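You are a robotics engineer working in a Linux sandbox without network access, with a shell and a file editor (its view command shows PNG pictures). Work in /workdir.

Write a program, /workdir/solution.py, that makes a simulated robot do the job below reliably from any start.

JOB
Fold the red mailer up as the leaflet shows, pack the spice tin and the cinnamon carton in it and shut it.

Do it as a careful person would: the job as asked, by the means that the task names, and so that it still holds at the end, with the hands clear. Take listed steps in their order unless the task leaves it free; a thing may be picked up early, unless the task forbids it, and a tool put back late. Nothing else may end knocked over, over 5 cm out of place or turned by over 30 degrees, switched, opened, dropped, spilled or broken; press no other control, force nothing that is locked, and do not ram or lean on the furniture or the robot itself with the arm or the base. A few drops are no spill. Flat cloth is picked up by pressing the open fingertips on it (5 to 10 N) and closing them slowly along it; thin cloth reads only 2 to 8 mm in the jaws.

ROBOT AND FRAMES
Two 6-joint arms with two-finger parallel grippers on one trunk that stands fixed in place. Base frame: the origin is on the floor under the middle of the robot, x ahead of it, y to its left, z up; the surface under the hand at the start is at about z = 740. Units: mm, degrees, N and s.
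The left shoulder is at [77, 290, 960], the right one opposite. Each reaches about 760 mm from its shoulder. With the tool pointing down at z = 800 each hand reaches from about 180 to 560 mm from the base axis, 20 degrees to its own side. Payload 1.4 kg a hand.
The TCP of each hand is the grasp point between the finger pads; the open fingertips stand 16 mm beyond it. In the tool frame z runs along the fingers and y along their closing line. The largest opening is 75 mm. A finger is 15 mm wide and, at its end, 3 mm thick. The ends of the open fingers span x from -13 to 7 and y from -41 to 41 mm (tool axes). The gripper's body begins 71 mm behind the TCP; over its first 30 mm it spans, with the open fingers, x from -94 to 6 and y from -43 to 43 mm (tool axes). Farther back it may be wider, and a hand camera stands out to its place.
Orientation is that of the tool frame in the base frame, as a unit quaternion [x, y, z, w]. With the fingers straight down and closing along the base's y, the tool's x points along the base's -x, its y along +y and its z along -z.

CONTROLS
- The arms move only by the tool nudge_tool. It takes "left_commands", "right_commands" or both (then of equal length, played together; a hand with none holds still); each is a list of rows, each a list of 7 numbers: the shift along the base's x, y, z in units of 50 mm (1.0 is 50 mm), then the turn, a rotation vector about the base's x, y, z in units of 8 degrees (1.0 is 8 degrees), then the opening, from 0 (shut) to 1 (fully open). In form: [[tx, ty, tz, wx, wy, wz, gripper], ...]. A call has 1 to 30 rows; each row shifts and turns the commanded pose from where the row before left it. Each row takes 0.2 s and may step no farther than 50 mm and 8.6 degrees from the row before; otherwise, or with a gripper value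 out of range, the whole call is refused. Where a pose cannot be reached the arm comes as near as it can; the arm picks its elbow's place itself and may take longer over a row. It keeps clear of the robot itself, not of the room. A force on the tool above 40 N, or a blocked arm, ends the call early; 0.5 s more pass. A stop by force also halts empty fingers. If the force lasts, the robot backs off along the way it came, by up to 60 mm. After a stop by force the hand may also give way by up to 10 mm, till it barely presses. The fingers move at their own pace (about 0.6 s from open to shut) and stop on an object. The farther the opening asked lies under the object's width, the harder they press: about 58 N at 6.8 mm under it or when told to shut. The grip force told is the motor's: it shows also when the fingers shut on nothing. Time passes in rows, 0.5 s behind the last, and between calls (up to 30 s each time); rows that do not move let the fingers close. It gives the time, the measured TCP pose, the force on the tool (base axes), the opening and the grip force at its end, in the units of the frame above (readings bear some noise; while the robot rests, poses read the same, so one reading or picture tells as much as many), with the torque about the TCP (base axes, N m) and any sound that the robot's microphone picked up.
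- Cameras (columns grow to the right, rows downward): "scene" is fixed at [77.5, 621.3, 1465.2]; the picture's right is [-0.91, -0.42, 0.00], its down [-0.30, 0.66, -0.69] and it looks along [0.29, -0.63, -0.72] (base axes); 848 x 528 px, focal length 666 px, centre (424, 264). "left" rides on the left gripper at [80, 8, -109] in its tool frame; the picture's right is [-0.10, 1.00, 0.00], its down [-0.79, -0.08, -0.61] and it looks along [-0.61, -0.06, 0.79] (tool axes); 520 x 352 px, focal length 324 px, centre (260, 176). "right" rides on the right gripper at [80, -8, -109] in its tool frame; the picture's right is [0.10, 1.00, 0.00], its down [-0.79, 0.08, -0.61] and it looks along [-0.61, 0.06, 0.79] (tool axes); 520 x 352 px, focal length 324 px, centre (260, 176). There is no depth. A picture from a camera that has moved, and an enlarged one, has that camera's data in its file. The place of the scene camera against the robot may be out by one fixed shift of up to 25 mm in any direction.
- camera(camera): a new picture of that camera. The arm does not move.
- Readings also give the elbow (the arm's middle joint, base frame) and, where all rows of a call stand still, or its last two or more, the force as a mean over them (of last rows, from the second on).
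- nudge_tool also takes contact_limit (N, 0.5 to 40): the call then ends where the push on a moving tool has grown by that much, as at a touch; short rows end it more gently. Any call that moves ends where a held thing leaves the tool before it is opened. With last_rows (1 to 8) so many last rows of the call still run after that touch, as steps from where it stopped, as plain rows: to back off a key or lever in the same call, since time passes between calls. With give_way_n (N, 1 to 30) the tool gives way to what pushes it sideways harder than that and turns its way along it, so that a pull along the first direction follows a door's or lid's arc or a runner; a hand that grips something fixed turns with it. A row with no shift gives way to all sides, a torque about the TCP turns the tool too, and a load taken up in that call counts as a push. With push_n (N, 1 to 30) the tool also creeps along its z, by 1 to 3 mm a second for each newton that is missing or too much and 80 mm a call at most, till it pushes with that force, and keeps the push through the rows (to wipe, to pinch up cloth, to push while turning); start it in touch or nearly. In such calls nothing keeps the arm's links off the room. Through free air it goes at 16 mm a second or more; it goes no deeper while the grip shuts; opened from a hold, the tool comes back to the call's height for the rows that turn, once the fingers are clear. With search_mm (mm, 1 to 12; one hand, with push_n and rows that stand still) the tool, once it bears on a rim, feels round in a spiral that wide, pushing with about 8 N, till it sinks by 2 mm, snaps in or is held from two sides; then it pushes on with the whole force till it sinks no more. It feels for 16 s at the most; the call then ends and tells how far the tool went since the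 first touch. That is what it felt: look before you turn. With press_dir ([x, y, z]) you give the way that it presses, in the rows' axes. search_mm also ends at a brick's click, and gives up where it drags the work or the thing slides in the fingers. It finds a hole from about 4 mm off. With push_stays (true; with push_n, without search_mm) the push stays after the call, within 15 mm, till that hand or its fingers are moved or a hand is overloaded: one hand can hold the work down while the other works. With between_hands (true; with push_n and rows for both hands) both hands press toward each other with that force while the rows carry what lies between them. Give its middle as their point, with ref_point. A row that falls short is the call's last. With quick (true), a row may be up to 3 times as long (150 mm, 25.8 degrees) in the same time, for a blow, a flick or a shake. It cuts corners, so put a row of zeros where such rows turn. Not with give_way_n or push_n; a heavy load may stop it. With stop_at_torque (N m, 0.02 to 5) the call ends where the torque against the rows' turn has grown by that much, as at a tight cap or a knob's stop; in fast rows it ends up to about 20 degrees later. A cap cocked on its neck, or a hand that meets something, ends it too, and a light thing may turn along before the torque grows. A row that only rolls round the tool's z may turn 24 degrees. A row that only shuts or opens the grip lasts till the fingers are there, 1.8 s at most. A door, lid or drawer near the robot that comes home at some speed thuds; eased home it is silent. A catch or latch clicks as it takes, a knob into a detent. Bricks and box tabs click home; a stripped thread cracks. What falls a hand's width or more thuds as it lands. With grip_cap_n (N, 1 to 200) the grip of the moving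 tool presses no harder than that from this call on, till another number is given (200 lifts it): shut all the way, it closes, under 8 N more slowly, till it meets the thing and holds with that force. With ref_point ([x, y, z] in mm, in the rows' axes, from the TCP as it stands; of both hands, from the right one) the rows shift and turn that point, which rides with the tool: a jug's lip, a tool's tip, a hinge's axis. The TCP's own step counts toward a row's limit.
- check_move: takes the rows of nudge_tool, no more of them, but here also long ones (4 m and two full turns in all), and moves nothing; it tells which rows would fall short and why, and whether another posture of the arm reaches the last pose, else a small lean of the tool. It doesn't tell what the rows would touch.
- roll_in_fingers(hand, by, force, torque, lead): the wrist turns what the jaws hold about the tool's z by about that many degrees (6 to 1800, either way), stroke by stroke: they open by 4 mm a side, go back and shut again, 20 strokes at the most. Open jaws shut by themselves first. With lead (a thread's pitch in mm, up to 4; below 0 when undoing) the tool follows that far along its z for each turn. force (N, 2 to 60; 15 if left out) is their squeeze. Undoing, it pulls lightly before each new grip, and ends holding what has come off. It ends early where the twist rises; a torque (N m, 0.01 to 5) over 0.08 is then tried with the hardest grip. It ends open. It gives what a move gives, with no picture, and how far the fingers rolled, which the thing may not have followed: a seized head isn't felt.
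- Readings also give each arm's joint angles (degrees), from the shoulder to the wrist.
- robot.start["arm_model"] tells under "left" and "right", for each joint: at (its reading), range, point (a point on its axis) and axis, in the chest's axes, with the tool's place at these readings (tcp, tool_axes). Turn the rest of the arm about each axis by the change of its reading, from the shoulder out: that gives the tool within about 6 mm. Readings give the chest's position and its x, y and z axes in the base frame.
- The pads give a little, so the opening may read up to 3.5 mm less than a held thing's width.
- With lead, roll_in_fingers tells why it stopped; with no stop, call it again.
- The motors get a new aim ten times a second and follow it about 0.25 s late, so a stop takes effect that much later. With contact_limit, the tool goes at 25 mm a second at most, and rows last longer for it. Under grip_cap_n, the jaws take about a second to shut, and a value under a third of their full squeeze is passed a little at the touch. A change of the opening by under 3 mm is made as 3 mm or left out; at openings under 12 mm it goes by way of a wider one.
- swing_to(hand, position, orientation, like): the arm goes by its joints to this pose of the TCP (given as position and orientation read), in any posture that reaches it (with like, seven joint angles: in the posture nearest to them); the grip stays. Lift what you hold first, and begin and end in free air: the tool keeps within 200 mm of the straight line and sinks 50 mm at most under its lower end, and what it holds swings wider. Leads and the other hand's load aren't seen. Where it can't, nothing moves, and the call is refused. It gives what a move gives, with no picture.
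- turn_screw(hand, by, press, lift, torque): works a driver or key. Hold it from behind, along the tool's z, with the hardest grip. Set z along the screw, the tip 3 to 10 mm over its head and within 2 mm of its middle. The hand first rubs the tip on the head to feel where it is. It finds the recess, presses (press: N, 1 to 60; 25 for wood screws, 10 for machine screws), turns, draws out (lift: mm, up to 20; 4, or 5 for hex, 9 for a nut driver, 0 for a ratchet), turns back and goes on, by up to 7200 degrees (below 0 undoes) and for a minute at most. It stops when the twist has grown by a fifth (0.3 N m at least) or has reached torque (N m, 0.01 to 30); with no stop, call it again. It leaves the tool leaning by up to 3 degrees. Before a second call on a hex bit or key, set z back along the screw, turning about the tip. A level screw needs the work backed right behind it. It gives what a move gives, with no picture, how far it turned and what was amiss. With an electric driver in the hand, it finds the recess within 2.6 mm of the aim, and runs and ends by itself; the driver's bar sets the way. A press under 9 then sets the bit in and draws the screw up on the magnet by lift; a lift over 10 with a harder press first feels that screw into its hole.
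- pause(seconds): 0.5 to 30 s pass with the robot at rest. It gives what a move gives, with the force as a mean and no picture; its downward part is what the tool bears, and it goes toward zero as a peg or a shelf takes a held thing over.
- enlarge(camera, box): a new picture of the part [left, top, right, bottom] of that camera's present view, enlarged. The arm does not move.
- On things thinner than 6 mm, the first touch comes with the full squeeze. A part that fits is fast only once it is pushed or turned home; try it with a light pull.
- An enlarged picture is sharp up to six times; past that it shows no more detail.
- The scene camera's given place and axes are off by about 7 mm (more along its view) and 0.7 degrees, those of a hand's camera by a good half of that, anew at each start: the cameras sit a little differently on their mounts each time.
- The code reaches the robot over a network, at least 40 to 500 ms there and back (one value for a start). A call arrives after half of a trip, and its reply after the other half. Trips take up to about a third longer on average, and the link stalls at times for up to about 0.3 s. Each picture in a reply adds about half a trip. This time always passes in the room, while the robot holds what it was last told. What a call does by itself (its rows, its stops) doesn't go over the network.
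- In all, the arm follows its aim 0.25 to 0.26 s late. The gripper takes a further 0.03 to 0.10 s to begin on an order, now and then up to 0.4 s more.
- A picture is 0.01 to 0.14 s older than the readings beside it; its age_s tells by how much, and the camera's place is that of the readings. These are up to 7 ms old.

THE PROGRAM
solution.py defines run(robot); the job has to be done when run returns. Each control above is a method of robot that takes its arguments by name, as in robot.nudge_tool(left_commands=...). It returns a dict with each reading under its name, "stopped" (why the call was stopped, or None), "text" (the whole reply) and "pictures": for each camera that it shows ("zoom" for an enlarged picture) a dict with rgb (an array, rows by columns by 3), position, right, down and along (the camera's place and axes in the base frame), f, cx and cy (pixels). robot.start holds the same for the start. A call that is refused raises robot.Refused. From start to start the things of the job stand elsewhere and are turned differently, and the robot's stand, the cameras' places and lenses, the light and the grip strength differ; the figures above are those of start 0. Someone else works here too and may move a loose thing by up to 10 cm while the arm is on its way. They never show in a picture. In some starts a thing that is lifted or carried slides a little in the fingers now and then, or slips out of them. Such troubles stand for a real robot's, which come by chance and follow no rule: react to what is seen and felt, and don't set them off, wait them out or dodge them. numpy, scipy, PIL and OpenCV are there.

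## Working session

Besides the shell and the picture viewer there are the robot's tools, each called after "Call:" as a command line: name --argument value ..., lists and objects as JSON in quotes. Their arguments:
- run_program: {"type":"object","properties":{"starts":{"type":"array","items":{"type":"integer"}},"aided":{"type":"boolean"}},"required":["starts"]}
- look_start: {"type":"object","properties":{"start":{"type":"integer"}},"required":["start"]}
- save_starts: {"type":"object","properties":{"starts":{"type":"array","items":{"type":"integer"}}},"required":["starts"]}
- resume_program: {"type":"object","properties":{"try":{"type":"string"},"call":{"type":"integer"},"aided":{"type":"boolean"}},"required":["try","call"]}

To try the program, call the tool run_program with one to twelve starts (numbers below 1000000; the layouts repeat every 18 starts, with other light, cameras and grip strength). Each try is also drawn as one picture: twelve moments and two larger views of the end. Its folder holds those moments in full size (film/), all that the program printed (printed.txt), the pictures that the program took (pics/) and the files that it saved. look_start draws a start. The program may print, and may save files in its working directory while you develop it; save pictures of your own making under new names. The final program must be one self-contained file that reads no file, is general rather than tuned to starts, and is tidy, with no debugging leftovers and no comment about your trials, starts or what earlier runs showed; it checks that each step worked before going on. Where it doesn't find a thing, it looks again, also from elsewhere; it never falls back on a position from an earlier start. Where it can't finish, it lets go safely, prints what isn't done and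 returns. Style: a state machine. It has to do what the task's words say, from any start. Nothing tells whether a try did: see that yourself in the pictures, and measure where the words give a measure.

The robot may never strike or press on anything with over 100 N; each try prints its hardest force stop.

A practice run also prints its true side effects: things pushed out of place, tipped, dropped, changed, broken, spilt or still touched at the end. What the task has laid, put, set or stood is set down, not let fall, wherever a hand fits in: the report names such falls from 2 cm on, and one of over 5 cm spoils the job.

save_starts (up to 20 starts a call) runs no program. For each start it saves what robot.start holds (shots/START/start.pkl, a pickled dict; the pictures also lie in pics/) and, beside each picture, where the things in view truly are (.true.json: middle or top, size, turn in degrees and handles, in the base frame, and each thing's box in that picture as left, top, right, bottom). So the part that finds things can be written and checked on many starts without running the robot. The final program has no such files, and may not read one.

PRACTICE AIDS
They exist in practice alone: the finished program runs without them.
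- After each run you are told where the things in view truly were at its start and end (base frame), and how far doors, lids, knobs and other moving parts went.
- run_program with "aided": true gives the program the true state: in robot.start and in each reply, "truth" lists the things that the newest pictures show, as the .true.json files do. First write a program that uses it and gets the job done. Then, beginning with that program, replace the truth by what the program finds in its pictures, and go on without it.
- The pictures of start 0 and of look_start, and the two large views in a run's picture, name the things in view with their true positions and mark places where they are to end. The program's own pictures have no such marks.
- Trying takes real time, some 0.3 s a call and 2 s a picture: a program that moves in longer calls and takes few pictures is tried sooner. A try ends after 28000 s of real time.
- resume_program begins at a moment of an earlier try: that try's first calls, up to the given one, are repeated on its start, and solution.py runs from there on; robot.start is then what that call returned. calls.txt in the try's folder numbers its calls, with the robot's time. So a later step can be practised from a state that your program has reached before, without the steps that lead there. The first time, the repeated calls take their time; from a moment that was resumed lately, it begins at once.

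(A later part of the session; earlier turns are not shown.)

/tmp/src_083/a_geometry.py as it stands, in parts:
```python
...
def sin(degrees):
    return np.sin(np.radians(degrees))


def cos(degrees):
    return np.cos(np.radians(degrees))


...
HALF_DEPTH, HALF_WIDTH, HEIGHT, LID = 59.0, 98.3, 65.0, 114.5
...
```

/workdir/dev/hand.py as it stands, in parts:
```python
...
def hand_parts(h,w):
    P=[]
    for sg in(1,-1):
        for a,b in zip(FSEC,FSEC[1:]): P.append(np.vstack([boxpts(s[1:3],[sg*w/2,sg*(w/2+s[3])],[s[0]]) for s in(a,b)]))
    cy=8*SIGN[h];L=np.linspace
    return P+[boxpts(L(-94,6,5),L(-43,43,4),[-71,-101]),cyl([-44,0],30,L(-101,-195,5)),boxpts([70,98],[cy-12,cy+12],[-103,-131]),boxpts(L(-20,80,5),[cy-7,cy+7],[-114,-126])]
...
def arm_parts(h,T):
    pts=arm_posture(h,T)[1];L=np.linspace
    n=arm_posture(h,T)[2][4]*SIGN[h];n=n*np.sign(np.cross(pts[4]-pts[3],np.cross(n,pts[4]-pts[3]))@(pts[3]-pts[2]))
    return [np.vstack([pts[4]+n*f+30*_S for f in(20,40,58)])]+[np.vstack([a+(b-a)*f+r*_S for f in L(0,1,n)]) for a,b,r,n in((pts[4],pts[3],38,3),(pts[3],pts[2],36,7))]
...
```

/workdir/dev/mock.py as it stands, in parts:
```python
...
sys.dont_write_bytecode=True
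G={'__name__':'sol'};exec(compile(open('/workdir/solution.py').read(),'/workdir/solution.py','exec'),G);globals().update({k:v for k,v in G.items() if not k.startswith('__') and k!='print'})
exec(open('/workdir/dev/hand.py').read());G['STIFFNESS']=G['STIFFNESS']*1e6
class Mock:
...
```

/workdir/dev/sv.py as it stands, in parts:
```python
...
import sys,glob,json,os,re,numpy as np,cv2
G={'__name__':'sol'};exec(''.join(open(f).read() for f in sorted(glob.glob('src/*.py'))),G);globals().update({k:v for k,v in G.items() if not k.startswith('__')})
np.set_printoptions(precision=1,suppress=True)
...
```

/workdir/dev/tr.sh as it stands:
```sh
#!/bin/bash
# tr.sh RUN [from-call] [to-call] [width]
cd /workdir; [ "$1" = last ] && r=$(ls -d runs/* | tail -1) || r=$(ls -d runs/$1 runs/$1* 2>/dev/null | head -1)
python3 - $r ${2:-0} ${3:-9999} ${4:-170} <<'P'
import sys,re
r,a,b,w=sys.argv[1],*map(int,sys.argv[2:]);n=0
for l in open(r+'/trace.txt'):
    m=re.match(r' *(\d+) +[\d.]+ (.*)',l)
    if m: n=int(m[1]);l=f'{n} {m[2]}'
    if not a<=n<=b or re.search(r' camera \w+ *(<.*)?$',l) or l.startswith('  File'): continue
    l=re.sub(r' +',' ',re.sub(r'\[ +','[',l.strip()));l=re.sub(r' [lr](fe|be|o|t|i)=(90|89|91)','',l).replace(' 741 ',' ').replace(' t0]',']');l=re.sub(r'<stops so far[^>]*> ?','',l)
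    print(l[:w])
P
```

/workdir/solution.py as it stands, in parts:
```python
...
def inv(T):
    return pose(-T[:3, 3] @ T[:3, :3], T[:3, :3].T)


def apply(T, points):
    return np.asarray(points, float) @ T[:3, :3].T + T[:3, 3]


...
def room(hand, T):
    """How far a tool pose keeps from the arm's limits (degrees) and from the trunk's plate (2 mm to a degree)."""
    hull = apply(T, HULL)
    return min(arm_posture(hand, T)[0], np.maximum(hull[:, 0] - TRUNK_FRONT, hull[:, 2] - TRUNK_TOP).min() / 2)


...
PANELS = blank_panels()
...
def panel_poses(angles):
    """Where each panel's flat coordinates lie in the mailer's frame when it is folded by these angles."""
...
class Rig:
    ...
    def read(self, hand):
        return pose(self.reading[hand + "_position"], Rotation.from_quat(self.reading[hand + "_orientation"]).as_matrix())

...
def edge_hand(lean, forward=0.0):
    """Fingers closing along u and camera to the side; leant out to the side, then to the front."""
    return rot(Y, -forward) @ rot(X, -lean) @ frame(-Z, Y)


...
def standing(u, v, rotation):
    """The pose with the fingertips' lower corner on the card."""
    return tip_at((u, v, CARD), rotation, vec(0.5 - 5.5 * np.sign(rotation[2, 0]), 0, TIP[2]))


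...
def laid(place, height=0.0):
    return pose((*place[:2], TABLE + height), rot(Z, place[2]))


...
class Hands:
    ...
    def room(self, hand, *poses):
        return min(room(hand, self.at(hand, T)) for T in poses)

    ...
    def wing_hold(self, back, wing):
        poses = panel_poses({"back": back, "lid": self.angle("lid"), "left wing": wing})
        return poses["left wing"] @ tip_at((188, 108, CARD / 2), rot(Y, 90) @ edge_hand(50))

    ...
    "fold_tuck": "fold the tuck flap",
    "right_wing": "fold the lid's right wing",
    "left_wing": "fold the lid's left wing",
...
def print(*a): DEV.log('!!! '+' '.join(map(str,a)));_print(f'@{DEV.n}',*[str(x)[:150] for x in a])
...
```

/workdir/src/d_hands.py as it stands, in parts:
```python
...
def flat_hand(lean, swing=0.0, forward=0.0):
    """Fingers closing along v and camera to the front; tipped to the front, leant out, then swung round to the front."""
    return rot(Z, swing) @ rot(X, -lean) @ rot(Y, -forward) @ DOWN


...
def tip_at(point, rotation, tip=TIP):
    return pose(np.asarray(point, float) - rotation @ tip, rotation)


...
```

```bash
cd /workdir; cat > /tmp/pin.py <<'P'
import sys,numpy as np,cv2
G={'__name__':'sol'};exec(compile(open('/workdir/solution.py').read(),'s','exec'),G);globals().update({k:v for k,v in G.items() if not k.startswith('__') and k!='print'})
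exec(open('/workdir/dev/hand.py').read())
B=laid((405,0,0))
def dense(h,T,w):
    rng=np.random.default_rng(0);out=[]
    for parts,M in((hand_parts(h,w),T),(arm_parts(h,T),np.eye(4))):
        for p in parts:
            i=rng.integers(len(p),size=(500,2));f=rng.random((500,1));out.append(apply(M,np.vstack([p,p[i[:,0]]*f+p[i[:,1]]*(1-f)])))
    return np.vstack(out)
def clear(p,ang):
    Ps=panel_poses(ang);d=(1e9,'')
    for nm in('lid','tuck','left wing','right wing','back','left back ear','right back ear'):
        q=apply(inv(B@Ps[nm]),p);ol=PANELS[nm][3];q=q[(abs(q[:,2])<30)&(q[:,:2]>ol.min(0)-30).all(1)&(q[:,:2]<ol.max(0)+30).all(1)]
        if len(q):
            e=np.array([-cv2.pointPolygonTest(np.float32(ol),(float(a),float(b)),True) for a,b in q[:,:2]]);d=min(d,(np.hypot(np.maximum(e,0),q[:,2]-1.4).min(),nm))
    return d
def test(name,T,w):
    T=B@T;p=dense('left',T,w)
    print(name,'room %.0f'%room('left',T),'table %.0f'%(np.sort(p[:,2])[0]-740),' '.join(f"{a}:{clear(p,{'back':a,'lid':8})[0]:.0f}" for a in(85,90,95,100,105,110,115,120,130)).replace('1000000000','-'))
test('now',standing(-30,60,edge_hand(32,14)),75)
test('raise',standing(-25,55,edge_hand(28)),0)
for u,v,l in((-22,70,40),(-22,85,45),(-22,85,52),(-15,135,45),(-8,188,38)): test(f'open {u,v,l}',standing(u,v,edge_hand(l)),75)
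for u,v,l,f in((-20,60,30,25),(-20,70,35,30),(-10,70,35,35),(-10,80,45,25),(0,80,45,35)): test(f'shut {u,v,l,f}',standing(u,v,edge_hand(l,f)),0)
P
python3 /tmp/pin.py
```

```text
now room 45 table -7 85:- 90:- 95:23 100:5 105:1 110:0 115:0 120:0 130:0
raise room 64 table 3 85:5 90:0 95:0 100:0 105:0 110:0 115:0 120:0 130:0
open (-22, 70, 40) room 52 table 3 85:17 90:8 95:0 100:0 105:0 110:0 115:0 120:0 130:0
open (-22, 85, 45) room 47 table 3 85:20 90:11 95:0 100:0 105:0 110:0 115:0 120:0 130:0
open (-22, 85, 52) room 39 table 3 85:23 90:11 95:0 100:0 105:0 110:0 115:0 120:0 130:0
open (-15, 135, 45) room 44 table 3 85:16 90:4 95:0 100:0 105:0 110:1 115:3 120:0 130:0
open (-8, 188, 38) room 36 table 3 85:14 90:11 95:11 100:11 105:14 110:20 115:20 120:21 130:13
shut (-20, 60, 30, 25) room 39 table 2 85:- 90:- 95:- 100:- 105:- 110:27 115:11 120:0 130:0
shut (-20, 70, 35, 30) room 31 table 2 85:- 90:- 95:- 100:- 105:- 110:- 115:24 120:7 130:0
shut (-10, 70, 35, 35) room 30 table 1 85:- 90:- 95:- 100:- 105:- 110:- 115:26 120:12 130:0
shut (-10, 80, 45, 25) room 33 table 2 85:- 90:- 95:- 100:- 105:- 110:19 115:3 120:0 130:0
shut (0, 80, 45, 35) room 29 table 1 85:- 90:- 95:- 100:- 105:- 110:26 115:17 120:5 130:0
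```

```bash
cd /workdir; cat > /tmp/pin2.py <<'P'
exec(open('/tmp/pin.py').read().split("test('now'")[0])
for place in((400,0,0),(415,0,0),(420,0,-7),(428,0,-8),(415,-10,-4)):
  print(place)
  for first in(15,30):
    for r in(110,95):
      row=[]
      for lean,sw,fw in((54,15,0),(54,25,0),(54,35,0),(54,45,0),(54,15,10),(54,15,20)):
        Ts=[laid(place)@tip_at((HALF_DEPTH+r*cos(first),v,r*sin(first)),flat_hand(lean,sw,fw)) for v in(175,58)]
        row.append('%s:%.0f/%.0f'%((lean,sw,fw),*[room('left',T) for T in Ts]))
      print('  ',first,r,*row)
P
python3 /tmp/pin2.py; dev/tr.sh 087_start89 7 50 200
```

```text
(400, 0, 0)
   15 110 (54, 15, 0):16/21 (54, 25, 0):36/39 (54, 35, 0):45/54 (54, 45, 0):52/48 (54, 15, 10):40/42 (54, 15, 20):46/57
   15 95 (54, 15, 0):23/28 (54, 25, 0):39/46 (54, 35, 0):45/55 (54, 45, 0):52/47 (54, 15, 10):40/48 (54, 15, 20):46/57
   30 110 (54, 15, 0):22/27 (54, 25, 0):39/45 (54, 35, 0):45/54 (54, 45, 0):52/47 (54, 15, 10):40/48 (54, 15, 20):46/57
   30 95 (54, 15, 0):28/34 (54, 25, 0):39/47 (54, 35, 0):45/55 (54, 45, 0):52/47 (54, 15, 10):40/48 (54, 15, 20):46/58
(415, 0, 0)
   15 110 (54, 15, 0):9/14 (54, 25, 0):29/31 (54, 35, 0):45/47 (54, 45, 0):52/48 (54, 15, 10):34/35 (54, 15, 20):46/53
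   15 95 (54, 15, 0):16/21 (54, 25, 0):36/38 (54, 35, 0):45/54 (54, 45, 0):52/48 (54, 15, 10):40/42 (54, 15, 20):46/57
   30 110 (54, 15, 0):14/19 (54, 25, 0):35/37 (54, 35, 0):45/53 (54, 45, 0):52/48 (54, 15, 10):39/41 (54, 15, 20):46/57
   30 95 (54, 15, 0):21/26 (54, 25, 0):39/44 (54, 35, 0):45/54 (54, 45, 0):52/48 (54, 15, 10):40/47 (54, 15, 20):46/57
(420, 0, -7)
   15 110 (54, 15, 0):-16/-6 (54, 25, 0):4/13 (54, 35, 0):24/29 (54, 45, 0):41/44 (54, 15, 10):9/17 (54, 15, 20):33/37
   15 95 (54, 15, 0):-9/1 (54, 25, 0):11/20 (54, 35, 0):31/37 (54, 45, 0):48/51 (54, 15, 10):16/24 (54, 15, 20):40/44
   30 110 (54, 15, 0):-11/-0 (54, 25, 0):10/19 (54, 35, 0):29/35 (54, 45, 0):47/50 (54, 15, 10):15/23 (54, 15, 20):38/43
   30 95 (54, 15, 0):-5/6 (54, 25, 0):16/25 (54, 35, 0):36/42 (54, 45, 0):48/52 (54, 15, 10):21/29 (54, 15, 20):43/49
(428, 0, -8)
   15 110 (54, 15, 0):-23/-12 (54, 25, 0):-3/7 (54, 35, 0):17/23 (54, 45, 0):34/38 (54, 15, 10):2/11 (54, 15, 20):26/31
   15 95 (54, 15, 0):-17/-5 (54, 25, 0):4/14 (54, 35, 0):24/30 (54, 45, 0):41/45 (54, 15, 10):9/18 (54, 15, 20):33/38
   30 110 (54, 15, 0):-18/-7 (54, 25, 0):3/12 (54, 35, 0):22/29 (54, 45, 0):40/44 (54, 15, 10):8/17 (54, 15, 20):31/37
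   30 95 (54, 15, 0):-12/-0 (54, 25, 0):9/19 (54, 35, 0):29/36 (54, 45, 0):46/50 (54, 15, 10):14/23 (54, 15, 20):38/43
(415, -10, -4)
   15 110 (54, 15, 0):-3/4 (54, 25, 0):17/22 (54, 35, 0):36/37 (54, 45, 0):51/50 (54, 15, 10):22/25 (54, 15, 20):44/44
   15 95 (54, 15, 0):4/11 (54, 25, 0):24/29 (54, 35, 0):43/44 (54, 45, 0):51/50 (54, 15, 10):29/33 (54, 15, 20):45/51
   30 110 (54, 15, 0):2/9 (54, 25, 0):23/27 (54, 35, 0):41/43 (54, 45, 0):51/50 (54, 15, 10):27/31 (54, 15, 20):45/50
   30 95 (54, 15, 0):9/16 (54, 25, 0):29/34 (54, 35, 0):44/50 (54, 45, 0):51/49 (54, 15, 10):34/38 (54, 15, 20):45/55
fit r200 [381.9 -163.3 -3.7]
fit l0 [381.9 -163.3 -3.7]
fit l0 [381.9 -163.3 -3.7]
fit s148 [381. -162.7 -3.5]
--- clear_way @7
8 overview l:[-81 490 243] lag[-2 -1 1] F[3 -1 1] w75 r:[-45 -171 244] lag[3 1 0] F[2 -1 2] w75 [380 -160 -4]
sight cinna left None mis inf
sight cinna right [441.5 -568.5 98.3] mis 2.1 err [0.5 -2.5]
sight cinna scene [442.8 -570.2 99. ] mis 8.2 err [1.8 -4.2]
12 close_look r:[70 -329 102] lag[0 0 -1] F[-1 1 1] w75 [380 -160 -4]
sight cinna right [438.8 -575.2 97.6] mis 0.5 err [-2.2 -9.2]
14 clear_way r:[-26 -111 172] lag[0 1 2] F[0 0 -2] w75 [380 -160 -4]
15 overview l:[-81 490 243] lag[-2 -1 1] F[2 0 1] w75 r:[-43 -170 243] lag[0 0 1] F[1 1 0] w75 [380 -160 -4]
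sight spice left [329.5 187.9 84.9] mis 22.8 err [4.5 -40.1]
sight spice right None mis inf
sight spice scene None mis inf
19 close_look l:[-73 316 125] lag[0 0 -2] F[4 0 1] w75 [380 -160 -4]
sight spice left [310.5 225.9 116.6] mis 2.2 err [-14.5 -2.1]
21 close_look l:[-128 448 102] lag[-3 -1 -2] F[-1 -2 0] w75 [380 -160 -4]
sight spice left [305.2 220.5 119.9] mis 3.0 err [-19.8 -7.5]
23 close_look l:[-107 463 101] lag[1 -1 0] F[-4 -1 0] w75 [380 -160 -4]
sight spice left [306.1 218.3 118.3] mis 2.3 err [-18.9 -9.7]
25 take l:[-100 377 10] lag[2 -2 1] F[0 1 2] w75 [380 -160 -4]
26 take l:[-97 377 12] lag[-1 -1 -1] F[-2 0 4] w0 [380 -160 -4] tin[332 230 750 -57 0]
27 take l:[-96 376 34] lag[-2 0 -1] F[1 0 -2] w0 [380 -160 -4]
!!! Could not clear the way to the bench: the spice tin is not in the jaws
--- clear_way @27
28 let_go l:[-95 377 35] lag[0 -1 -1] F[0 -1 -1] w14 [380 -160 -4]
29 let_go l:[-105 391 192] lag[0 -1 0] F[0 -1 -4] w14 [380 -160 -4]
30 let_go r:[-43 -170 244] lag[0 0 0] F[0 0 0] w75 [380 -160 -4]
31 overview l:[-60 301 244] lag[-1 -1 0] F[-3 1 -2] w75 r:[-45 24 245] lag[1 -4 -1] F[-4 -1 -2] w75 [380 -160 -4]
fit r196 [381. -163.1 -3.5]
fit l0 [381. -163.1 -3.5]
fit l0 [381. -163.1 -3.5]
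fit s149 [381.2 -163.1 -3.5]
--- clear_way @34
35 close_look r:[68 -334 101] lag[1 -1 0] F[-5 2 0] w75 [380 -160 -4]
sight cinna right [439.4 -574.7 97.9] mis 0.6 err [-1.6 -8.7]
37 clear_way r:[-28 -109 171] lag[2 -1 3] F[1 -1 -2] w75 [380 -160 -4]
38 close_look l:[-137 441 102] lag[1 0 -2] F[2 -2 0] w75 [380 -160 -4]
sight spice left [310.6 222.7 119.1] mis 3.4 err [-21.4 -7.3]
40 close_look l:[-106 464 100] lag[6 1 1] F[-2 -1 -1] w75 [380 -160 -4]
trued left [-4.5 -0.4 -0.6] [-0.2 0.8 0.1]
sight spice left [313.1 219.4 118.8] mis 2.4 err [-18.9 -10.6]
42 close_look l:[-126 443 101] lag[-5 -3 -1] F[3 1 1] w75 [380 -160 -4]
trued left [3.7 1.8 0.6] [0.1 -0.9 -0.1]
sight spice left [311.4 223.9 119.8] mis 3.4 err [-20.6 -6.1]
44 close_look l:[-101 466 101] lag[0 0 0] F[-3 -1 -1] w75 [380 -160 -4]
sight spice left [312.3 220. 118.5] mis 2.4 err [-19.7 -10. ]
46 take l:[-93 378 10] lag[1 1 1] F[1 0 2] w75 [380 -160 -4]
47 take l:[-88 377 12] lag[-3 1 -1] F[-1 1 3] w0 [380 -160 -4] tin[337 230 750 -56 0]
48 take l:[-91 377 33] lag[-1 2 0] F[0 0 -3] w0 [380 -160 -4]
!!! Could not clear the way to the bench: the spice tin is not in the jaws
--- clear_way @48
49 let_go l:[-88 376 35] lag[-3 1 -2] F[-2 0 -1] w14 [380 -160 -4]
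50 let_go l:[-98 389 191] lag[-2 2 0] F[-1 1 -3] w14 [380 -160 -4]
```

```bash
cd /workdir; cat src/b_vision.py src/b_wares.py
```

```text
# ---------------------------------------------------------------- pictures

class View:
    """A picture with the pose of its camera, sorted into red card, bright background and dark robot."""

    def __init__(self, camera, picture):
        self.camera = camera
        self.rgb = np.asarray(picture["rgb"], np.float32)
        self.f, self.centre = picture["f"], vec(picture["cx"], picture["cy"])
        self.told = pose(picture["position"], frame(picture["along"], np.asarray(picture["right"], float)))
        self.pose = self.told
        self.smooth = cv2.GaussianBlur(self.rgb, (0, 0), 0.8)
        red = redness(self.smooth)
        bright = self.smooth[..., 1] > 0.45 * np.percentile(self.smooth[..., 1], 92)
        self.card = (red > 0.25).astype(np.float32) - ((red < 0.18) & bright)

    def pixel(self, points):
        local = (points - self.pose[:3, 3]) @ self.pose[:3, :3]
        return self.centre + self.f * local[..., :2] / np.maximum(local[..., 2:], 20)

    def on_level(self, pixels, z):
        rays = np.column_stack([(pixels - self.centre) / self.f, np.ones(len(pixels))]) @ self.pose[:3, :3].T
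        return self.pose[:3, 3] + rays * (z - self.pose[2, 3]) / np.minimum(rays[:, 2:], -1e-3)

    def pixel_rates(self, points, normals):
        """How fast each point's pixel moves along its normal under a twist of the point (shift, turn)."""
        local = (points - self.pose[:3, 3]) @ self.pose[:3, :3]
        depth = local[:, 2:]
        rate = self.f / depth * np.column_stack([normals, -(normals * local[:, :2] / depth).sum(1)])
        rate = rate @ self.pose[:3, :3].T
        return np.hstack([rate, np.cross(points, rate)])

    def silhouette(self, slabs, scale=1):
        mask = np.zeros((self.rgb.shape[0] * scale, self.rgb.shape[1] * scale), np.uint8)
        for solid in slabs:
            corners = np.clip(self.pixel(solid) * scale - 0.5, -9000, 9000)
            cv2.fillConvexPoly(mask, cv2.convexHull(np.round(corners.reshape(-1, 2) * 16).astype(np.int32)), 1, shift=4)
        return mask

    def covers(self, slabs, points):
        """Which points the slabs would hide or back, also beyond the picture's border."""
        wide = copy.copy(self)
        wide.f = self.f / 3
        return sample(wide.silhouette(slabs), wide.pixel(points[None]))[0] > 0


def redness(rgb):
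    return (rgb[..., 0] - rgb[..., 1]) / (rgb[..., 0] + rgb[..., 1] + 10)


def sample(image, pixels):
    pixels = (pixels - 0.5).astype(np.float32)
    return cv2.remap(image, pixels[..., 0], pixels[..., 1], cv2.INTER_LINEAR)


def folded_slabs(box, angles):
    return [apply(box @ T, SLABS[name]) for name, T in panel_poses(angles).items()]


def rim_samples(spacing=5.0):
    """Points along the panels' rims, in pairs on both faces, with the rim's direction and the panel's number."""
    rows = []
    for number, (_, _, _, outline) in enumerate(PANELS.values()):
        for a, b in zip(outline, np.roll(outline, -1, 0)):
            count = int(np.linalg.norm(b - a) / spacing)
            rows += [(*(a + (b - a) * (i + 0.5) / count), z, *unit(b - a), 0, number)
                     for i in range(count) for z in (0, CARD)]
    rows = np.array(rows)
    return rows[:, :3], rows[:, 3:6], rows[:, 6].astype(int)


def carried_by(name):
    return {name} | carried_by(PANELS[name][0]) if name else set()


RIM, RIM_DIRECTION, RIM_PANEL = rim_samples()
RIM_SENSE = np.sign([cv2.contourArea(np.float32(panel[3]), True) for panel in PANELS.values()])
RIM_TURNS_WITH = np.array([[crease in carried_by(name) for crease in CREASES] for name in PANELS])[RIM_PANEL]


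def outline_points(view, box, angles):
    """The rim points that lie on the mailer's silhouette: their numbers, places, pixels and outward normals."""
    poses = (box @ np.array([*map(panel_poses(angles).get, PANELS)]))[RIM_PANEL]
    points = np.einsum("nij,nj->ni", poses[:, :3, :3], RIM) + poses[:, :3, 3]
    pixels = view.pixel(points)
    along = view.pixel(points + np.einsum("nij,nj->ni", poses[:, :3, :3], RIM_DIRECTION)) - pixels
    normals = along[:, ::-1] * (1, -1) / (np.linalg.norm(along, axis=1)[:, None] + 1e-9)
    probes = pixels[:, None] + normals[:, None] * vec(-4, -2.5, -0.9, 0.9, 2.5, 4)[:, None]
    covered = sample(view.silhouette(folded_slabs(box, angles), 2), 2 * probes) > 0
    outward = covered[:, 1:3].all(1) & ~covered[:, 3:].any(1)
    inward = covered[:, 3:5].all(1) & ~covered[:, :3].any(1)
    normals[inward] *= -1
    outermost = ((pixels - pixels[np.arange(len(pixels)) ^ 1]) * normals).sum(1) >= 0
    in_picture = ((pixels > 5) & (pixels < vec(*view.rgb.shape[1::-1]) - 5)).all(1)
    numbers = np.flatnonzero((outward | inward) & outermost & in_picture)
    return numbers, points[numbers], pixels[numbers], normals[numbers]


def card_edges(view, pixels, normals, reach):
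    """How far along each normal, within its reach, red card gives way to the background; NaN where it doesn't."""
    steps = np.arange(-np.ceil(reach.max()) - 3, np.ceil(reach.max()) + 3.1, 0.5)
    colours = sample(view.rgb, pixels[:, None] + steps[:, None] * normals[:, None])
    green, red = colours[..., 1], redness(colours)
    valid = (red[:, :-12] > 0.22) & (red[:, 12:] < 0.1) & (green[:, 12:] > 1.5 * green[:, :-12] + 15)
    offset = steps[6:-6] / reach[:, None]
    strength = (green[:, 7:-5] - green[:, 5:-7]) * np.exp(-offset ** 2) * (valid & (abs(offset) <= 1))
    rows, window = np.arange(len(pixels))[:, None], strength.argmax(1)[:, None] + np.arange(2, 11)
    weight = np.maximum(green[rows, window + 1] - green[rows, window - 1], 0) ** 2 + 1e-6
    return np.where(strength.max(1) > 2, (weight * steps[window]).sum(1) / weight.sum(1), np.nan)


def fingertip_pixel(view, expected):
    """The apex of the dark fingertip near the expected pixel, or None."""
    corner = np.round(expected - (24, 22)).astype(int)
    patch = cv2.resize(view.rgb[corner[1]:corner[1] + 44, corner[0]:corner[0] + 48, 0], None, fx=4, fy=4)
    dark, light = np.percentile(patch[-24:], 3), np.percentile(patch[:100], 25)
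    count, labels = cv2.connectedComponents((patch < (dark + light) / 2).astype(np.uint8))
    if light < 1.6 * dark + 10 or count < 2:
        return None
    ys, xs = np.nonzero(labels == np.bincount(labels[-1], minlength=count)[1:].argmax() + 1)
    top = ys < ys.min() + 12
    if ys.min() == 0 or not 170 < top.sum() < 380:
        return None
    return corner + (vec(xs[top].mean(), ys[top].mean()) + 0.5) / 4


# ---------------------------------------------------------------- what the robot believes

def turn_twists(points, axes):
    axes = np.radians(axes)
    return np.hstack([np.cross(points, axes), axes])


def frame_twists(T):
    axes = T[:3, :3].T
    return np.vstack([np.hstack([axes, 0 * axes]), turn_twists(T[:3, 3], axes)])


class Belief:
    """One Kalman filter for the joints' offsets, the cameras' mounts, the mailer's pose and its crease angles."""

    JOINTS = {"left": slice(0, 6), "right": slice(6, 12)}
    MOUNT = {"left": slice(12, 18), "right": slice(18, 24), "scene": slice(24, 30)}
    JITTER, BOX, ANGLES = slice(30, 36), slice(36, 42), slice(42, 58)
    APEX = vec(3.4, 39.0, 15.2)

    def __init__(self, told_mounts):
        self.told_mount = told_mounts
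        self.state = np.zeros(58)
        self.cov = np.diag(np.r_[[0.5, 0.8, 1, 1.3, 1.4, 2.2] * 2, [3, 3, 3, 0.3, 0.3, 0.3] * 2,
                                 [13, 13, 13, 0.6, 0.6, 0.6], [0.1] * 28] ** 2)

    def reset(self, where, values, spread):
        where = np.atleast_1d(np.arange(len(self.state))[where])
        self.state[where] = values
        self.cov[where], self.cov[:, where] = 0, 0
        self.cov[where, where] = np.square(spread)

    @property
    def place(self):
        """The mailer's x, y and heading."""
        return self.state[self.BOX][[0, 1, 5]]

    @property
    def box(self):
        x, y, z, roll, pitch, heading = self.state[self.BOX]
        return pose((x, y, TABLE + z), rot(Z, heading) @ rot((roll, pitch, 0), 1.0))

    @property
    def angles(self):
        return dict(zip(CREASES, self.state[self.ANGLES]))

    def expect_place(self, place, shift, turn, tilt=0.1):
        self.reset(self.BOX, (*place[:2], 0, 0, 0, place[2]), (shift, shift, 0.1 + tilt, tilt, tilt, turn))

    def expect_angle(self, name, angle, spread):
        self.reset(self.ANGLES.start + CREASES.index(name), angle, spread)

    def true_tool(self, hand, read):
        """Where the tool truly is when the motors read this pose."""
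        _, points, axes, _ = arm_posture(hand, read)
        weight = (axes * np.cross(apply(read, (-40, 0, -110)) - points, -Z)).sum(1)
        sag = vec(0, 0.0009, 0.0018, 0.009, 0, 0) * weight + vec(0, 0, 0, 0, 0.35, 0.3) * np.tanh(weight / 11)
        for point, axis, offset in reversed(list(zip(points, axes, self.state[self.JOINTS[hand]] + sag))):
            read = about(point, axis, offset) @ read
        return read

    def reading_for(self, hand, wanted):
        read = wanted
        for _ in range(2):
            read = wanted @ inv(self.true_tool(hand, read)) @ read
        return read

    def aim_view(self, view):
        """Sets the view's camera pose, and gives the twist of the picture's content for each part of the state."""
        twists = np.zeros((len(self.state), 6))
        view.pose = view.told
        if view.camera in HANDS:
            read = view.told @ inv(self.told_mount[view.camera])
            view.pose = self.true_tool(view.camera, read) @ self.told_mount[view.camera]
            twists[self.JOINTS[view.camera]] = -turn_twists(*arm_posture(view.camera, read)[1:3])
        view.pose = view.pose @ twist(self.state[self.MOUNT[view.camera]]) @ twist(self.state[self.JITTER])
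        twists[self.MOUNT[view.camera]] = twists[self.JITTER] = -frame_twists(view.pose)
        return twists

    def sight_fingertips(self, view):
        """The open fingertips show how a hand's camera sits on its mount."""
        mount = self.MOUNT[view.camera]
        for side in (1, -1):
            tip = np.tile(self.APEX * (1, side, 1), (2, 1))
            view.pose = self.told_mount[view.camera] @ twist(self.state[mount])
            expected = view.pixel(tip[0])
            seen = fingertip_pixel(view, expected)
            if seen is None:
                continue
            rates = np.zeros((2, len(self.state)))
            rates[:, mount] = -view.pixel_rates(tip, np.eye(2)) @ frame_twists(view.pose).T
            spread = rates @ self.cov @ rates.T + 0.6 ** 2 * np.eye(2)
            if (seen - expected) @ np.linalg.solve(spread, seen - expected) < 16:
                gain = self.cov @ rates.T @ np.linalg.inv(spread)
                self.state = self.state + gain @ (seen - expected)
                self.cov = self.cov - gain @ rates @ self.cov

    def fit(self, view, guess=None):
        """Fits the mailer's silhouette to the picture. Gives how many of its edge points agree; a poor fit is dropped."""
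        jitter = 0.1 if view.camera == "scene" else 1.0
        self.reset(self.JITTER, 0, jitter * vec(0.9, 0.9, 0.9, 0.2, 0.2, 0.2))
        prior, prior_weight, cov = self.state.copy(), np.linalg.inv(self.cov), self.cov
        if guess is not None:
            self.state[self.BOX][[0, 1, 5]] = guess
        for limit in (30, 24, 18, 11, 7, 4, 3, 3):
            twists, box, poses = self.aim_view(view), self.box, panel_poses(self.angles)
            twists[self.BOX] = frame_twists(box)
            twists[self.BOX][:3, :3] = np.eye(3)
            creases = [(box @ poses[name], name) for name in CREASES]
            twists[self.ANGLES] = turn_twists([apply(T, PANELS[name][1]) for T, name in creases],
                                              [T[:3, :3] @ CREASE_AXIS[name] for T, name in creases])
            numbers, points, pixels, normals = outline_points(view, box, self.angles)
            if len(numbers) < 12:
                self.state = prior
                return 0
            rates = view.pixel_rates(points, normals) @ twists.T
            rates[:, self.ANGLES] *= RIM_TURNS_WITH[numbers]
            reach = np.clip(3 * np.sqrt(((rates @ self.cov) * rates).sum(1)), 3, limit)
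            miss = card_edges(view, pixels, normals, reach)
            found = ~np.isnan(miss)
            rates, miss, scale = rates[found], miss[found], reach[found] / 4
            step = np.zeros(len(prior))
            for _ in range(4):
                weight = 0.4 / (scale ** 2 + (miss - rates @ step) ** 2)
                cov = np.linalg.inv(prior_weight + rates.T @ (rates * weight[:, None]))
                step = cov @ (rates.T @ (weight * miss) - prior_weight @ (self.state - prior))
            self.state = self.state + step
        in_sight = (sample(view.card, pixels[:, None] + normals[:, None] * vec(-4, 4)[:, None]) != 0).all(1)
        close = int((abs(miss) < 1.5).sum())
        if close > max(0.55 * in_sight.sum(), 12):
            self.cov = cov
        else:
            self.state, close = prior, 0
        self.aim_view(view)
        return close

    def agreement(self, views, angles):
        """Red pixels less background pixels that the mailer would cover if it were folded by these angles."""
        return sum(float((view.card * view.silhouette(folded_slabs(self.box, angles))).sum()) for view in views)

    def scan_angle(self, views, name, candidates):
        """Takes the crease's angle that explains the pictures best."""
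        scores = np.array([self.agreement(views, {**self.angles, name: angle}) for angle in candidates])
        near_best = np.asarray(candidates)[scores > scores.max() - 40]
        self.expect_angle(name, near_best[abs(near_best - self.angles[name]).argmin()], 3 + np.ptp(near_best) / 3)

    def search_place(self, views, middle, shift, turn):
        """The place, within this shift and turn of the middle, where the mailer as folded explains the pictures best."""
        poses = np.array([*map(panel_poses(self.angles).get, PANELS)])[RIM_PANEL[::10]]
        outward = np.cross(RIM_DIRECTION[::10], Z) * RIM_SENSE[RIM_PANEL[::10], None]
        inner, outer = (np.einsum("nij,nj->ni", poses[:, :3, :3], RIM[::10] + margin * outward) + poses[:, :3, 3]
                        for margin in (-7, 9))
        maps = [cv2.GaussianBlur(view.card, (0, 0), 1.5) for view in views]
        for view in views:
            self.aim_view(view)
        for step, step_turn in ((14, 6), (4, 2)):
            offsets = np.arange(-shift, shift + 1, step)
            spots = np.array([(middle[0] + a, middle[1] + b, TABLE) for a in offsets for b in offsets])
            best = (-np.inf, middle)
            for heading in middle[2] + np.arange(-turn, turn + 1, step_turn):
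                box, score = pose((*middle[:2], TABLE), rot(Z, heading)), 0
                for view, image in zip(views, maps):
                    free = ~view.covers(folded_slabs(box, self.angles), apply(box, outer))
                    for points, sign in ((inner, 1), (outer[free], -1)):
                        seen = sign * sample(image, view.pixel(spots[:, None] + points @ box[:3, :3].T))
                        score = score + np.minimum(seen, 0.3 * seen).sum(1)
                best = max(best, (score.max(), (*spots[score.argmax(), :2], heading)))
            middle, shift, turn = best[1], 16, 6
        return vec(*middle)


# ---------------------------------------------------------------- the tin and the carton

def greenness(rgb):
    return (rgb[..., 1] - rgb[..., 0]) / (rgb[..., 1] + rgb[..., 0] + 14)


def yellowness(rgb):
    return (rgb[..., :2].min(-1) - rgb[..., 2]) / (rgb[..., 1] + rgb[..., 2] + 14)


class Ware:
    """A flat pack with a coloured rim. Its place is x, y and the heading of its long side.

    The levels tell how far its tint lies above the table's, everywhere and at its best: on the table, and in the mailer.
    """

    THICK = 20.0
    SPOKES = np.array([(cos(a), sin(a)) for a in range(0, 360, 10)]).T

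    def __init__(self, name, length, width, chamfer, tint, levels):
        self.name, self.length, self.width, self.tint, self.levels = name, length, width, tint, levels
        half = [(length / 2, width / 2 - chamfer), (length / 2 - chamfer, width / 2)]
        self.outline = np.array(mirrored(half + [(-u, v) for u, v in half[::-1]]))

    def solid(self, place, floor=0.0):
        return apply(pose((*place[:2], TABLE + floor), rot(Z, place[2])), slab(self.outline, 0, self.THICK))

    def clearance(self, place, rectangles):
        rim = self.solid(place)[0]
        rim = np.vstack([rim, (rim + np.roll(rim, 1, 0)) / 2])
        return min((abs(apply(inv(T), rim)[:, :2] - middle) - half).max(1).min() for T, middle, half in rectangles)

    def patches(self, view, inside):
        """The pixels of each patch in the picture that has this pack's colour and about its size."""
        tint, (weak, strong) = self.tint(view.smooth), self.levels[inside]
        tint = tint - np.percentile(tint[view.card < 0], 85)
        count, labels = cv2.connectedComponents(cv2.morphologyEx(np.uint8(tint > weak), cv2.MORPH_CLOSE, np.ones((5, 5))))
        for label in np.flatnonzero(np.bincount(labels[tint > strong], minlength=count) > 25):
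            pixels = np.argwhere(labels == label)[:, ::-1] + 0.5
            sides = cv2.minAreaRect(np.float32(view.on_level(pixels, TABLE + self.THICK)[:, :2]))[1]
            if 0.45 < max(sides) / self.length < 1.7 and min(sides) > 12:
                yield pixels

    def match(self, view, pixels, floor):
        """The place where the pack's outline fits this patch best, and the mean misfit in mm."""
        middle, sides, heading = cv2.minAreaRect(np.float32(view.on_level(pixels, TABLE + floor + 0.7 * self.THICK)[:, :2]))
        reach = (pixels @ self.SPOKES).max(0)
        scale = np.linalg.norm(vec(*middle, TABLE) - view.pose[:3, 3]) / view.f

        def misfit(place):
            return scale * ((view.pixel(self.solid(place, floor).reshape(-1, 3)) @ self.SPOKES).max(0) - reach)

        best = min((least_squares(misfit, (*middle, heading + turn), loss="soft_l1") for turn in (0, 90)), key=lambda fit: fit.cost)
        return best.x, abs(best.fun).mean()

    def sight(self, view, inside=False):
        """The best match in the picture; with a great misfit the pack is partly hidden."""
        matches = [self.match(view, pixels, CARD * inside) for pixels in self.patches(view, inside)]
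        return min(matches, key=lambda match: match[1], default=(None, np.inf))


CARTON = Ware("cinnamon carton", 110, 44, 1, greenness, ((0.06, 0.11), (-0.13, 0.07)))
TIN = Ware("spice tin", 85, 52, 3, yellowness, ((0.12, 0.22), (0.24, 0.32)))
WARES = (CARTON, TIN)
```

```bash
cd /workdir; python3 dev/mont.py 2>&1 | head -3; ls runs/087_start89/fit_00* runs/087_start89/pics | head -20; for s in 84 74; do echo == $s; dev/tr.sh 087_start$s 0 9999 200 | awk '/--- tuck_in/{p=1} p' | grep -v -e 'look_at_lid' -e pause | sed -e 's/ w[0-9]* / /g' | tail -n +1 | cut -c1-150 | awk 'NR<3 || /bear_on|fit|---|!!!/' | head -60; done
```

```text
Traceback (most recent call last):
  File "/workdir/dev/mont.py", line 16, in <module>
    run=sorted(glob.glob('runs/%s*'%sys.argv[1]))[-1] if sys.argv[1]!='last' else sorted(glob.glob('runs/*'))[-1]
runs/087_start89/fit_007_left.jpg
runs/087_start89/fit_007_right.jpg
runs/087_start89/fit_007_scene.jpg

runs/087_start89/pics:
000_left.json
000_left.png
000_right.json
000_right.png
000_scene.json
000_scene.png
002_left.json
002_left.png
003_right.json
003_right.png
005_left.json
005_left.png
006_right.json
006_right.png
007_scene.json
== 84
--- tuck_in @352
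353 tuck_in l:[11 150 232] lag[-1 0 -2] F[-3 1 -2] r:[64 -4 41] lag[-2 2 1] F[5 1 -2] [420 -19 -4] carton[454 -32 753 86 0]in[35 -11 13] tin[406 -6 75
fit l108 [408.6 -24.1 -3.6] f=91 b=89 l=25 t=45 lw=106 rw=95
378 bear_on_lid l:[-45 -6 72] lag[-14 -2 4] F[1 0 13] [371 -10 -4] lid=91 TF=89
380 bear_on_lid l:[-50 -7 161] lag[-5 -1 2] F[0 1 -2] [371 -10 -4]
fit l111 [360.4 -13.1 -3.4] f=91 b=89 l=88 t=88 lw=106 rw=95
fit r103 [361.8 -11.7 -3.1] f=91 b=89 l=88 t=88 lw=106 rw=95
--- press_lid @384
386 bear_on_lid r:[-67 1 71] lag[7 8 4] F[-2 -2 17] [371 -10 -4]
388 bear_on_lid r:[-56 7 165] lag[1 1 -2] F[1 2 -3] [371 -9 -4] LIW=90 lid=81 TF=97
fit l160 [361.3 -11.6 -3.4] f=91 b=89 l=83 t=84 lw=106 rw=95
fit r163 [361.8 -10.1 -3.4] f=91 b=89 l=83 t=84 lw=106 rw=95
--- press_lid @391
393 bear_on_lid r:[-65 3 71] lag[5 5 4] F[-2 -3 13] [371 -9 -4] lid=91 TF=88
395 bear_on_lid r:[-56 7 165] lag[1 1 -2] F[-2 -1 -3] [371 -9 -4] lid=81 TF=97
fit l162 [361.4 -11.8 -3.4] f=91 b=89 l=83 t=83 lw=106 rw=95
fit r164 [362. -10.1 -3.4] f=91 b=89 l=83 t=83 lw=106 rw=95
--- press_lid @398
400 bear_on_lid r:[-63 2 71] lag[3 6 4] F[-4 -3 13] [371 -9 -4] lid=91 TF=88
402 bear_on_lid r:[-57 8 164] lag[2 1 -1] F[-1 2 -3] [371 -9 -4] lid=83 TF=96
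fit l122 [361.9 -12.1 -3.4] f=91 b=89 l=88 t=83 lw=106 rw=95
fit r118 [362.5 -10. -3.5] f=91 b=90 l=88 t=83 lw=106 rw=95
--- press_lid @405
!!! The mailer is folded, packed and shut.
--- end
== 74
--- tuck_in @382
383 tuck_in l:[11 150 231] lag[-1 0 -1] F[-3 0 -1] r:[61 -3 41] lag[1 1 1] F[8 1 -3] [415 -15 -4] carton[446 -21 753 -95 0]in[31 -4 13] tin[399 20 753
fit l95 [410.3 -15.3 -3.6] f=91 b=89 l=25 t=47 lw=94 rw=88
412 bear_on_lid l:[-40 -7 89] lag[-20 -2 -14] F[-2 5 19] [367 -7 -3]
414 bear_on_lid l:[-52 -4 162] lag[-3 -4 2] F[-1 1 -2] [359 -9 -5] carton[393 -18 753 -96 0]in[35 -6 13] lid=35 tin[348 27 753 83 0]in[-14 35 13] TF=8
fit r124 [353.2 -5.2 -3.8] f=91 b=89 l=37 t=86 lw=94 rw=88
fit l121 [353.9 -7.5 -4.1] f=91 b=89 l=37 t=86 lw=94 rw=88
--- tuck_in @418
fit l97 [353.4 -9.6 -4.5] f=91 b=89 l=37 t=83 lw=94 rw=88
436 bear_on_lid l:[-53 -7 71] lag[-7 -1 4] F[1 1 14] [351 -7 -6] lid=91 TF=88
438 bear_on_lid l:[-55 -6 158] lag[1 -2 5] F[0 1 -2] [351 -7 -6]
fit r114 [346.2 -5.6 -4.5] f=91 b=89 l=88 t=88 lw=94 rw=88
fit l134 [348.3 -6.2 -5.1] f=91 b=89 l=88 t=88 lw=94 rw=88
--- press_lid @442
444 bear_on_lid r:[-66 -1 73] lag[6 9 3] F[-1 -3 17] [351 -7 -6]
446 bear_on_lid r:[-55 9 162] lag[1 0 1] F[-2 -1 -2] [351 -6 -6] lid=82 TF=97
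fit r133 [347.8 -4. -5.3] f=91 b=89 l=84 t=83 lw=94 rw=88
fit l122 [347.6 -5.8 -5.3] f=91 b=90 l=84 t=84 lw=94 rw=87
--- press_lid @449
451 bear_on_lid r:[-63 3 72] lag[3 5 3] F[-3 -4 13] [351 -6 -6] lid=92 TF=88
453 bear_on_lid r:[-54 6 162] lag[0 3 1] F[-1 0 -3] [351 -6 -6] lid=82 TF=96
fit r156 [348. -4.1 -5.3] f=91 b=90 l=84 t=84 lw=94 rw=87
fit l139 [347.5 -6.2 -5.3] f=91 b=90 l=84 t=84 lw=94 rw=87
--- press_lid @456
458 bear_on_lid r:[-61 4 72] lag[1 4 3] F[0 0 14] [351 -6 -6] lid=91 TF=88
460 bear_on_lid r:[-56 5 162] lag[2 3 1] F[-1 0 -4] [352 -6 -6] lid=82 TF=96
fit r116 [348.3 -3.8 -5.2] f=91 b=90 l=88 t=84 lw=94 rw=87
fit l131 [348. -6.1 -5.4] f=91 b=90 l=84 t=84 lw=94 rw=87
--- press_lid @463
465 bear_on_lid r:[-63 4 72] lag[3 4 3] F[-2 -3 13] [352 -6 -6] lid=92 TF=88
467 bear_on_lid r:[-56 7 164] lag[2 1 -1] F[0 0 -2] [352 -6 -6] lid=81 TF=98
fit r130 [348.4 -3.6 -5.3] f=91 b=90 l=83 t=84 lw=94 rw=87
fit l124 [347.9 -5.7 -5.4] f=91 b=90 l=82 t=85 lw=94 rw=87
--- press_lid @470
472 bear_on_lid r:[-62 4 72] lag[2 5 3] F[-1 -2 14] [352 -6 -6] lid=92 TF=88
474 bear_on_lid r:[-54 10 163] lag[0 -2 0] F[-2 0 -3] [352 -6 -6] lid=82 TF=96
fit r119 [348.8 -3.8 -5.3] f=91 b=90 l=88 t=85 lw=94 rw=87
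fit l139 [348.3 -5.5 -5.4] f=91 b=90 l=84 t=85 lw=94 rw=87
--- press_lid @477
479 bear_on_lid r:[-63 4 72] lag[3 4 3] F[-3 -4 16] [352 -6 -6] lid=91 TF=88
481 bear_on_lid r:[-55 9 165] lag[0 0 -2] F[-2 1 -3] [352 -6 -6] lid=82 TF=97
fit r111 [348.6 -4.2 -5.3] f=91 b=90 l=88 t=85 lw=94 rw=87
fit l99 [348.5 -4.9 -5.3] f=91 b=90 l=88 t=85 lw=94 rw=87
--- press_lid @484
--- end
```

```bash
cd /workdir; dev/tr.sh 087_start84 374 405 200 | cut -c1-160; for s in 73 75 78 83 86 87; do echo == $s; dev/tr.sh 087_start$s 0 9999 200 | awk '/--- tuck_in/{p=1} p' | awk '/bear_on/{q=1} q' | grep -E 'bear_on|lid=|fit l' | cut -c1-140; done
```

```text
374 follow l:[-19 -1 98] lag[-20 -11 14] F[2 -4 4] w35 r:[45 14 44] lag[22 -12 -2] F[2 0 1] w0 [398 -10 -3] carton[433 -23 753 87 0]in[36 -11 13] lid=46 tin[386
375 follow l:[-29 0 90] lag[-20 -12 11] F[3 -2 3] w36 r:[40 13 43] lag[26 -12 -1] F[3 -1 1] w0 [394 -8 -3] carton[429 -21 753 87 0]in[36 -11 13] lid=55 tin[382 
376 follow l:[-36 0 82] lag[-21 -13 6] F[3 -3 4] w36 r:[37 13 43] lag[29 -12 -1] F[0 0 2] w0 [391 -6 -3] carton[425 -20 753 87 0]in[35 -12 13] lid=63 tin[379 6 
377 tuck_in l:[-41 -5 88] lag[-17 -3 -1] F[0 2 4] w75 r:[90 4 42] lag[5 -1 0] F[-2 0 0] w0 [371 -10 -4] carton[405 -24 753 86 0]in[35 -12 13] lid=60 tin[359 3 7
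378 bear_on_lid l:[-45 -6 72] lag[-14 -2 4] F[1 0 13] w75 [371 -10 -4] lid=91 TF=89
379 pause [371 -10 -4]
380 bear_on_lid l:[-50 -7 161] lag[-5 -1 2] F[0 1 -2] w75 [371 -10 -4]
381 tuck_in r:[59 -205 101] lag[1 0 1] F[-1 1 -1] w0 [371 -10 -4]
382 look_at_lid l:[11 152 227] lag[-1 -2 3] F[0 -1 -1] w75 r:[9 -150 231] lag[1 0 -1] F[2 1 1] w75 [371 -10 -4]
fit l111 [360.4 -13.1 -3.4] f=91 b=89 l=88 t=88 lw=106 rw=95
fit r103 [361.8 -11.7 -3.1] f=91 b=89 l=88 t=88 lw=106 rw=95
--- press_lid @384
385 press_lid r:[-60 8 93] lag[1 0 -1] F[0 1 3] w75 [371 -10 -4]
386 bear_on_lid r:[-67 1 71] lag[7 8 4] F[-2 -2 17] w74 [371 -10 -4]
387 pause [371 -10 -4]
388 bear_on_lid r:[-56 7 165] lag[1 1 -2] F[1 2 -3] w75 [371 -9 -4] LIW=90 lid=81 TF=97
389 look_at_lid l:[10 150 227] lag[0 0 3] F[3 -1 1] w75 r:[10 -150 232] lag[0 0 -2] F[3 2 0] w75 [371 -9 -4]
fit l160 [361.3 -11.6 -3.4] f=91 b=89 l=83 t=84 lw=106 rw=95
fit r163 [361.8 -10.1 -3.4] f=91 b=89 l=83 t=84 lw=106 rw=95
--- press_lid @391
392 press_lid r:[-62 7 96] lag[3 1 -3] F[-1 0 2] w75 [371 -9 -4]
393 bear_on_lid r:[-65 3 71] lag[5 5 4] F[-2 -3 13] w74 [371 -9 -4] lid=91 TF=88
394 pause [371 -9 -4]
395 bear_on_lid r:[-56 7 165] lag[1 1 -2] F[-2 -1 -3] w75 [371 -9 -4] lid=81 TF=97
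396 look_at_lid l:[10 151 227] lag[0 -1 3] F[-1 0 -2] w75 r:[9 -152 233] lag[1 2 -3] F[-1 0 -3] w75 [371 -9 -4]
fit l162 [361.4 -11.8 -3.4] f=91 b=89 l=83 t=83 lw=106 rw=95
fit r164 [362. -10.1 -3.4] f=91 b=89 l=83 t=83 lw=106 rw=95
--- press_lid @398
399 press_lid r:[-59 5 96] lag[0 3 -3] F[1 0 2] w75 [371 -9 -4]
400 bear_on_lid r:[-63 2 71] lag[3 6 4] F[-4 -3 13] w74 [371 -9 -4] lid=91 TF=88
401 pause [371 -9 -4]
402 bear_on_lid r:[-57 8 164] lag[2 1 -1] F[-1 2 -3] w75 [371 -9 -4] lid=83 TF=96
403 look_at_lid l:[10 151 228] lag[0 -1 2] F[-3 0 -1] w75 r:[8 -149 235] lag[2 -1 -5] F[0 1 -2] w75 [371 -9 -4]
trued right [-1.6 1.1 3.9] [-0. -0.1 -0.1]
fit l122 [361.9 -12.1 -3.4] f=91 b=89 l=88 t=83 lw=106 rw=95
fit r118 [362.5 -10. -3.5] f=91 b=90 l=88 t=83 lw=106 rw=95
--- press_lid @405
!!! The mailer is folded, packed and shut.
--- end
== 73
379 bear_on_lid l:[-55 -6 69] lag[-5 -2 7] F[1 -1 12] w75 [403 -18 -2] FW=89 lid=91 TF=88
381 bear_on_lid l:[-55 -8 163] lag[1 -1 0] F[-1 0 -2] w75 [403 -18 -2]
fit l130 [399. -12.9 -1.8] f=92 b=89 l=88 t=88 lw=92 rw=93
387 bear_on_lid r:[-66 3 72] lag[6 5 3] F[0 -2 15] w74 [403 -18 -2]
389 bear_on_lid r:[-56 9 165] lag[2 -1 -2] F[0 0 -1] w75 [403 -18 -2]
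fit l147 [400.1 -11.7 -1.7] f=92 b=89 l=88 t=87 lw=92 rw=93
== 75
506 bear_on_lid l:[-54 -7 70] lag[-5 -1 5] F[-4 3 14] w75 [384 -3 -2] lid=91 TF=88
508 bear_on_lid l:[-54 -9 158] lag[0 1 6] F[-1 0 -3] w75 [384 -3 -2]
fit l124 [379.6 -9.9 -2.3] f=91 b=89 l=88 t=88 lw=103 rw=90
514 bear_on_lid r:[-66 0 69] lag[6 8 6] F[-2 -3 14] w74 [384 -3 -2]
516 bear_on_lid r:[-55 10 160] lag[1 -1 3] F[-1 0 -2] w75 [384 -3 -2]
fit l128 [379.6 -9.6 -2.6] f=91 b=89 l=88 t=88 lw=104 rw=90
== 78
391 bear_on_lid l:[-52 -2 71] lag[-8 -6 4] F[-1 1 15] w74 [373 -1 -2] lid=91 TF=88
393 bear_on_lid l:[-56 -2 157] lag[1 -7 7] F[-1 1 -2] w75 [373 -1 -2]
fit l101 [372.1 -1.7 -1.6] f=91 b=89 l=88 t=88 lw=93 rw=90
399 bear_on_lid r:[-71 0 71] lag[11 8 4] F[-5 -3 14] w75 [373 -1 -2]
401 bear_on_lid r:[-59 8 163] lag[5 0 1] F[-2 -1 -2] w75 [373 -1 -2] lid=88 TF=92
fit l126 [371.7 -3.3 -1.4] f=91 b=90 l=88 t=88 lw=92 rw=89
== 83
341 bear_on_lid l:[-53 -6 69] lag[-6 -2 6] F[0 -1 10] w75 [364 -9 -2] FW=89 lid=91 TF=88
343 bear_on_lid l:[-54 -8 163] lag[-1 -1 0] F[-3 1 -3] w75 [364 -9 -3]
fit l109 [361.9 -5.8 -1.3] f=90 b=90 l=88 t=88 lw=93 rw=95
349 bear_on_lid r:[-66 2 74] lag[7 7 2] F[-2 -2 18] w74 [364 -9 -3]
351 bear_on_lid r:[-56 10 163] lag[1 -2 0] F[1 3 -1] w75 [364 -9 -3] lid=89 TF=91
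fit l125 [362.2 -6.5 -1.4] f=90 b=90 l=88 t=88 lw=93 rw=95
== 86
353 bear_on_lid l:[-50 -5 71] lag[-10 -3 4] F[0 0 13] w75 [374 -5 0] lid=91 TF=88
355 bear_on_lid l:[-54 -6 163] lag[0 -3 1] F[-1 1 -2] w75 [374 -5 0]
fit l103 [362.5 -5. -0.9] f=91 b=89 l=88 t=88 lw=92 rw=93
361 bear_on_lid r:[-67 0 72] lag[7 8 3] F[-1 -3 14] w74 [374 -5 0]
363 bear_on_lid r:[-54 8 164] lag[0 0 -1] F[0 0 -3] w75 [374 -5 0]
fit l128 [361.8 -7.2 -1. ] f=91 b=89 l=87 t=88 lw=92 rw=93
== 87
348 bear_on_lid l:[-51 -5 70] lag[-9 -4 5] F[-3 2 13] w74 [393 -10 3] lid=91 TF=88
350 bear_on_lid l:[-53 -5 159] lag[-2 -3 4] F[-3 1 -2] w74 [393 -10 3]
fit l140 [391.3 -15.5 1.5] f=92 b=89 l=88 t=90 lw=90 rw=90
356 bear_on_lid r:[-68 3 72] lag[9 5 3] F[-1 -2 14] w74 [393 -10 3]
358 bear_on_lid r:[-55 11 163] lag[1 -2 0] F[5 3 0] w74 [393 -10 3]
fit l158 [391.3 -15.5 1.7] f=92 b=89 l=87 t=94 lw=90 rw=90
```

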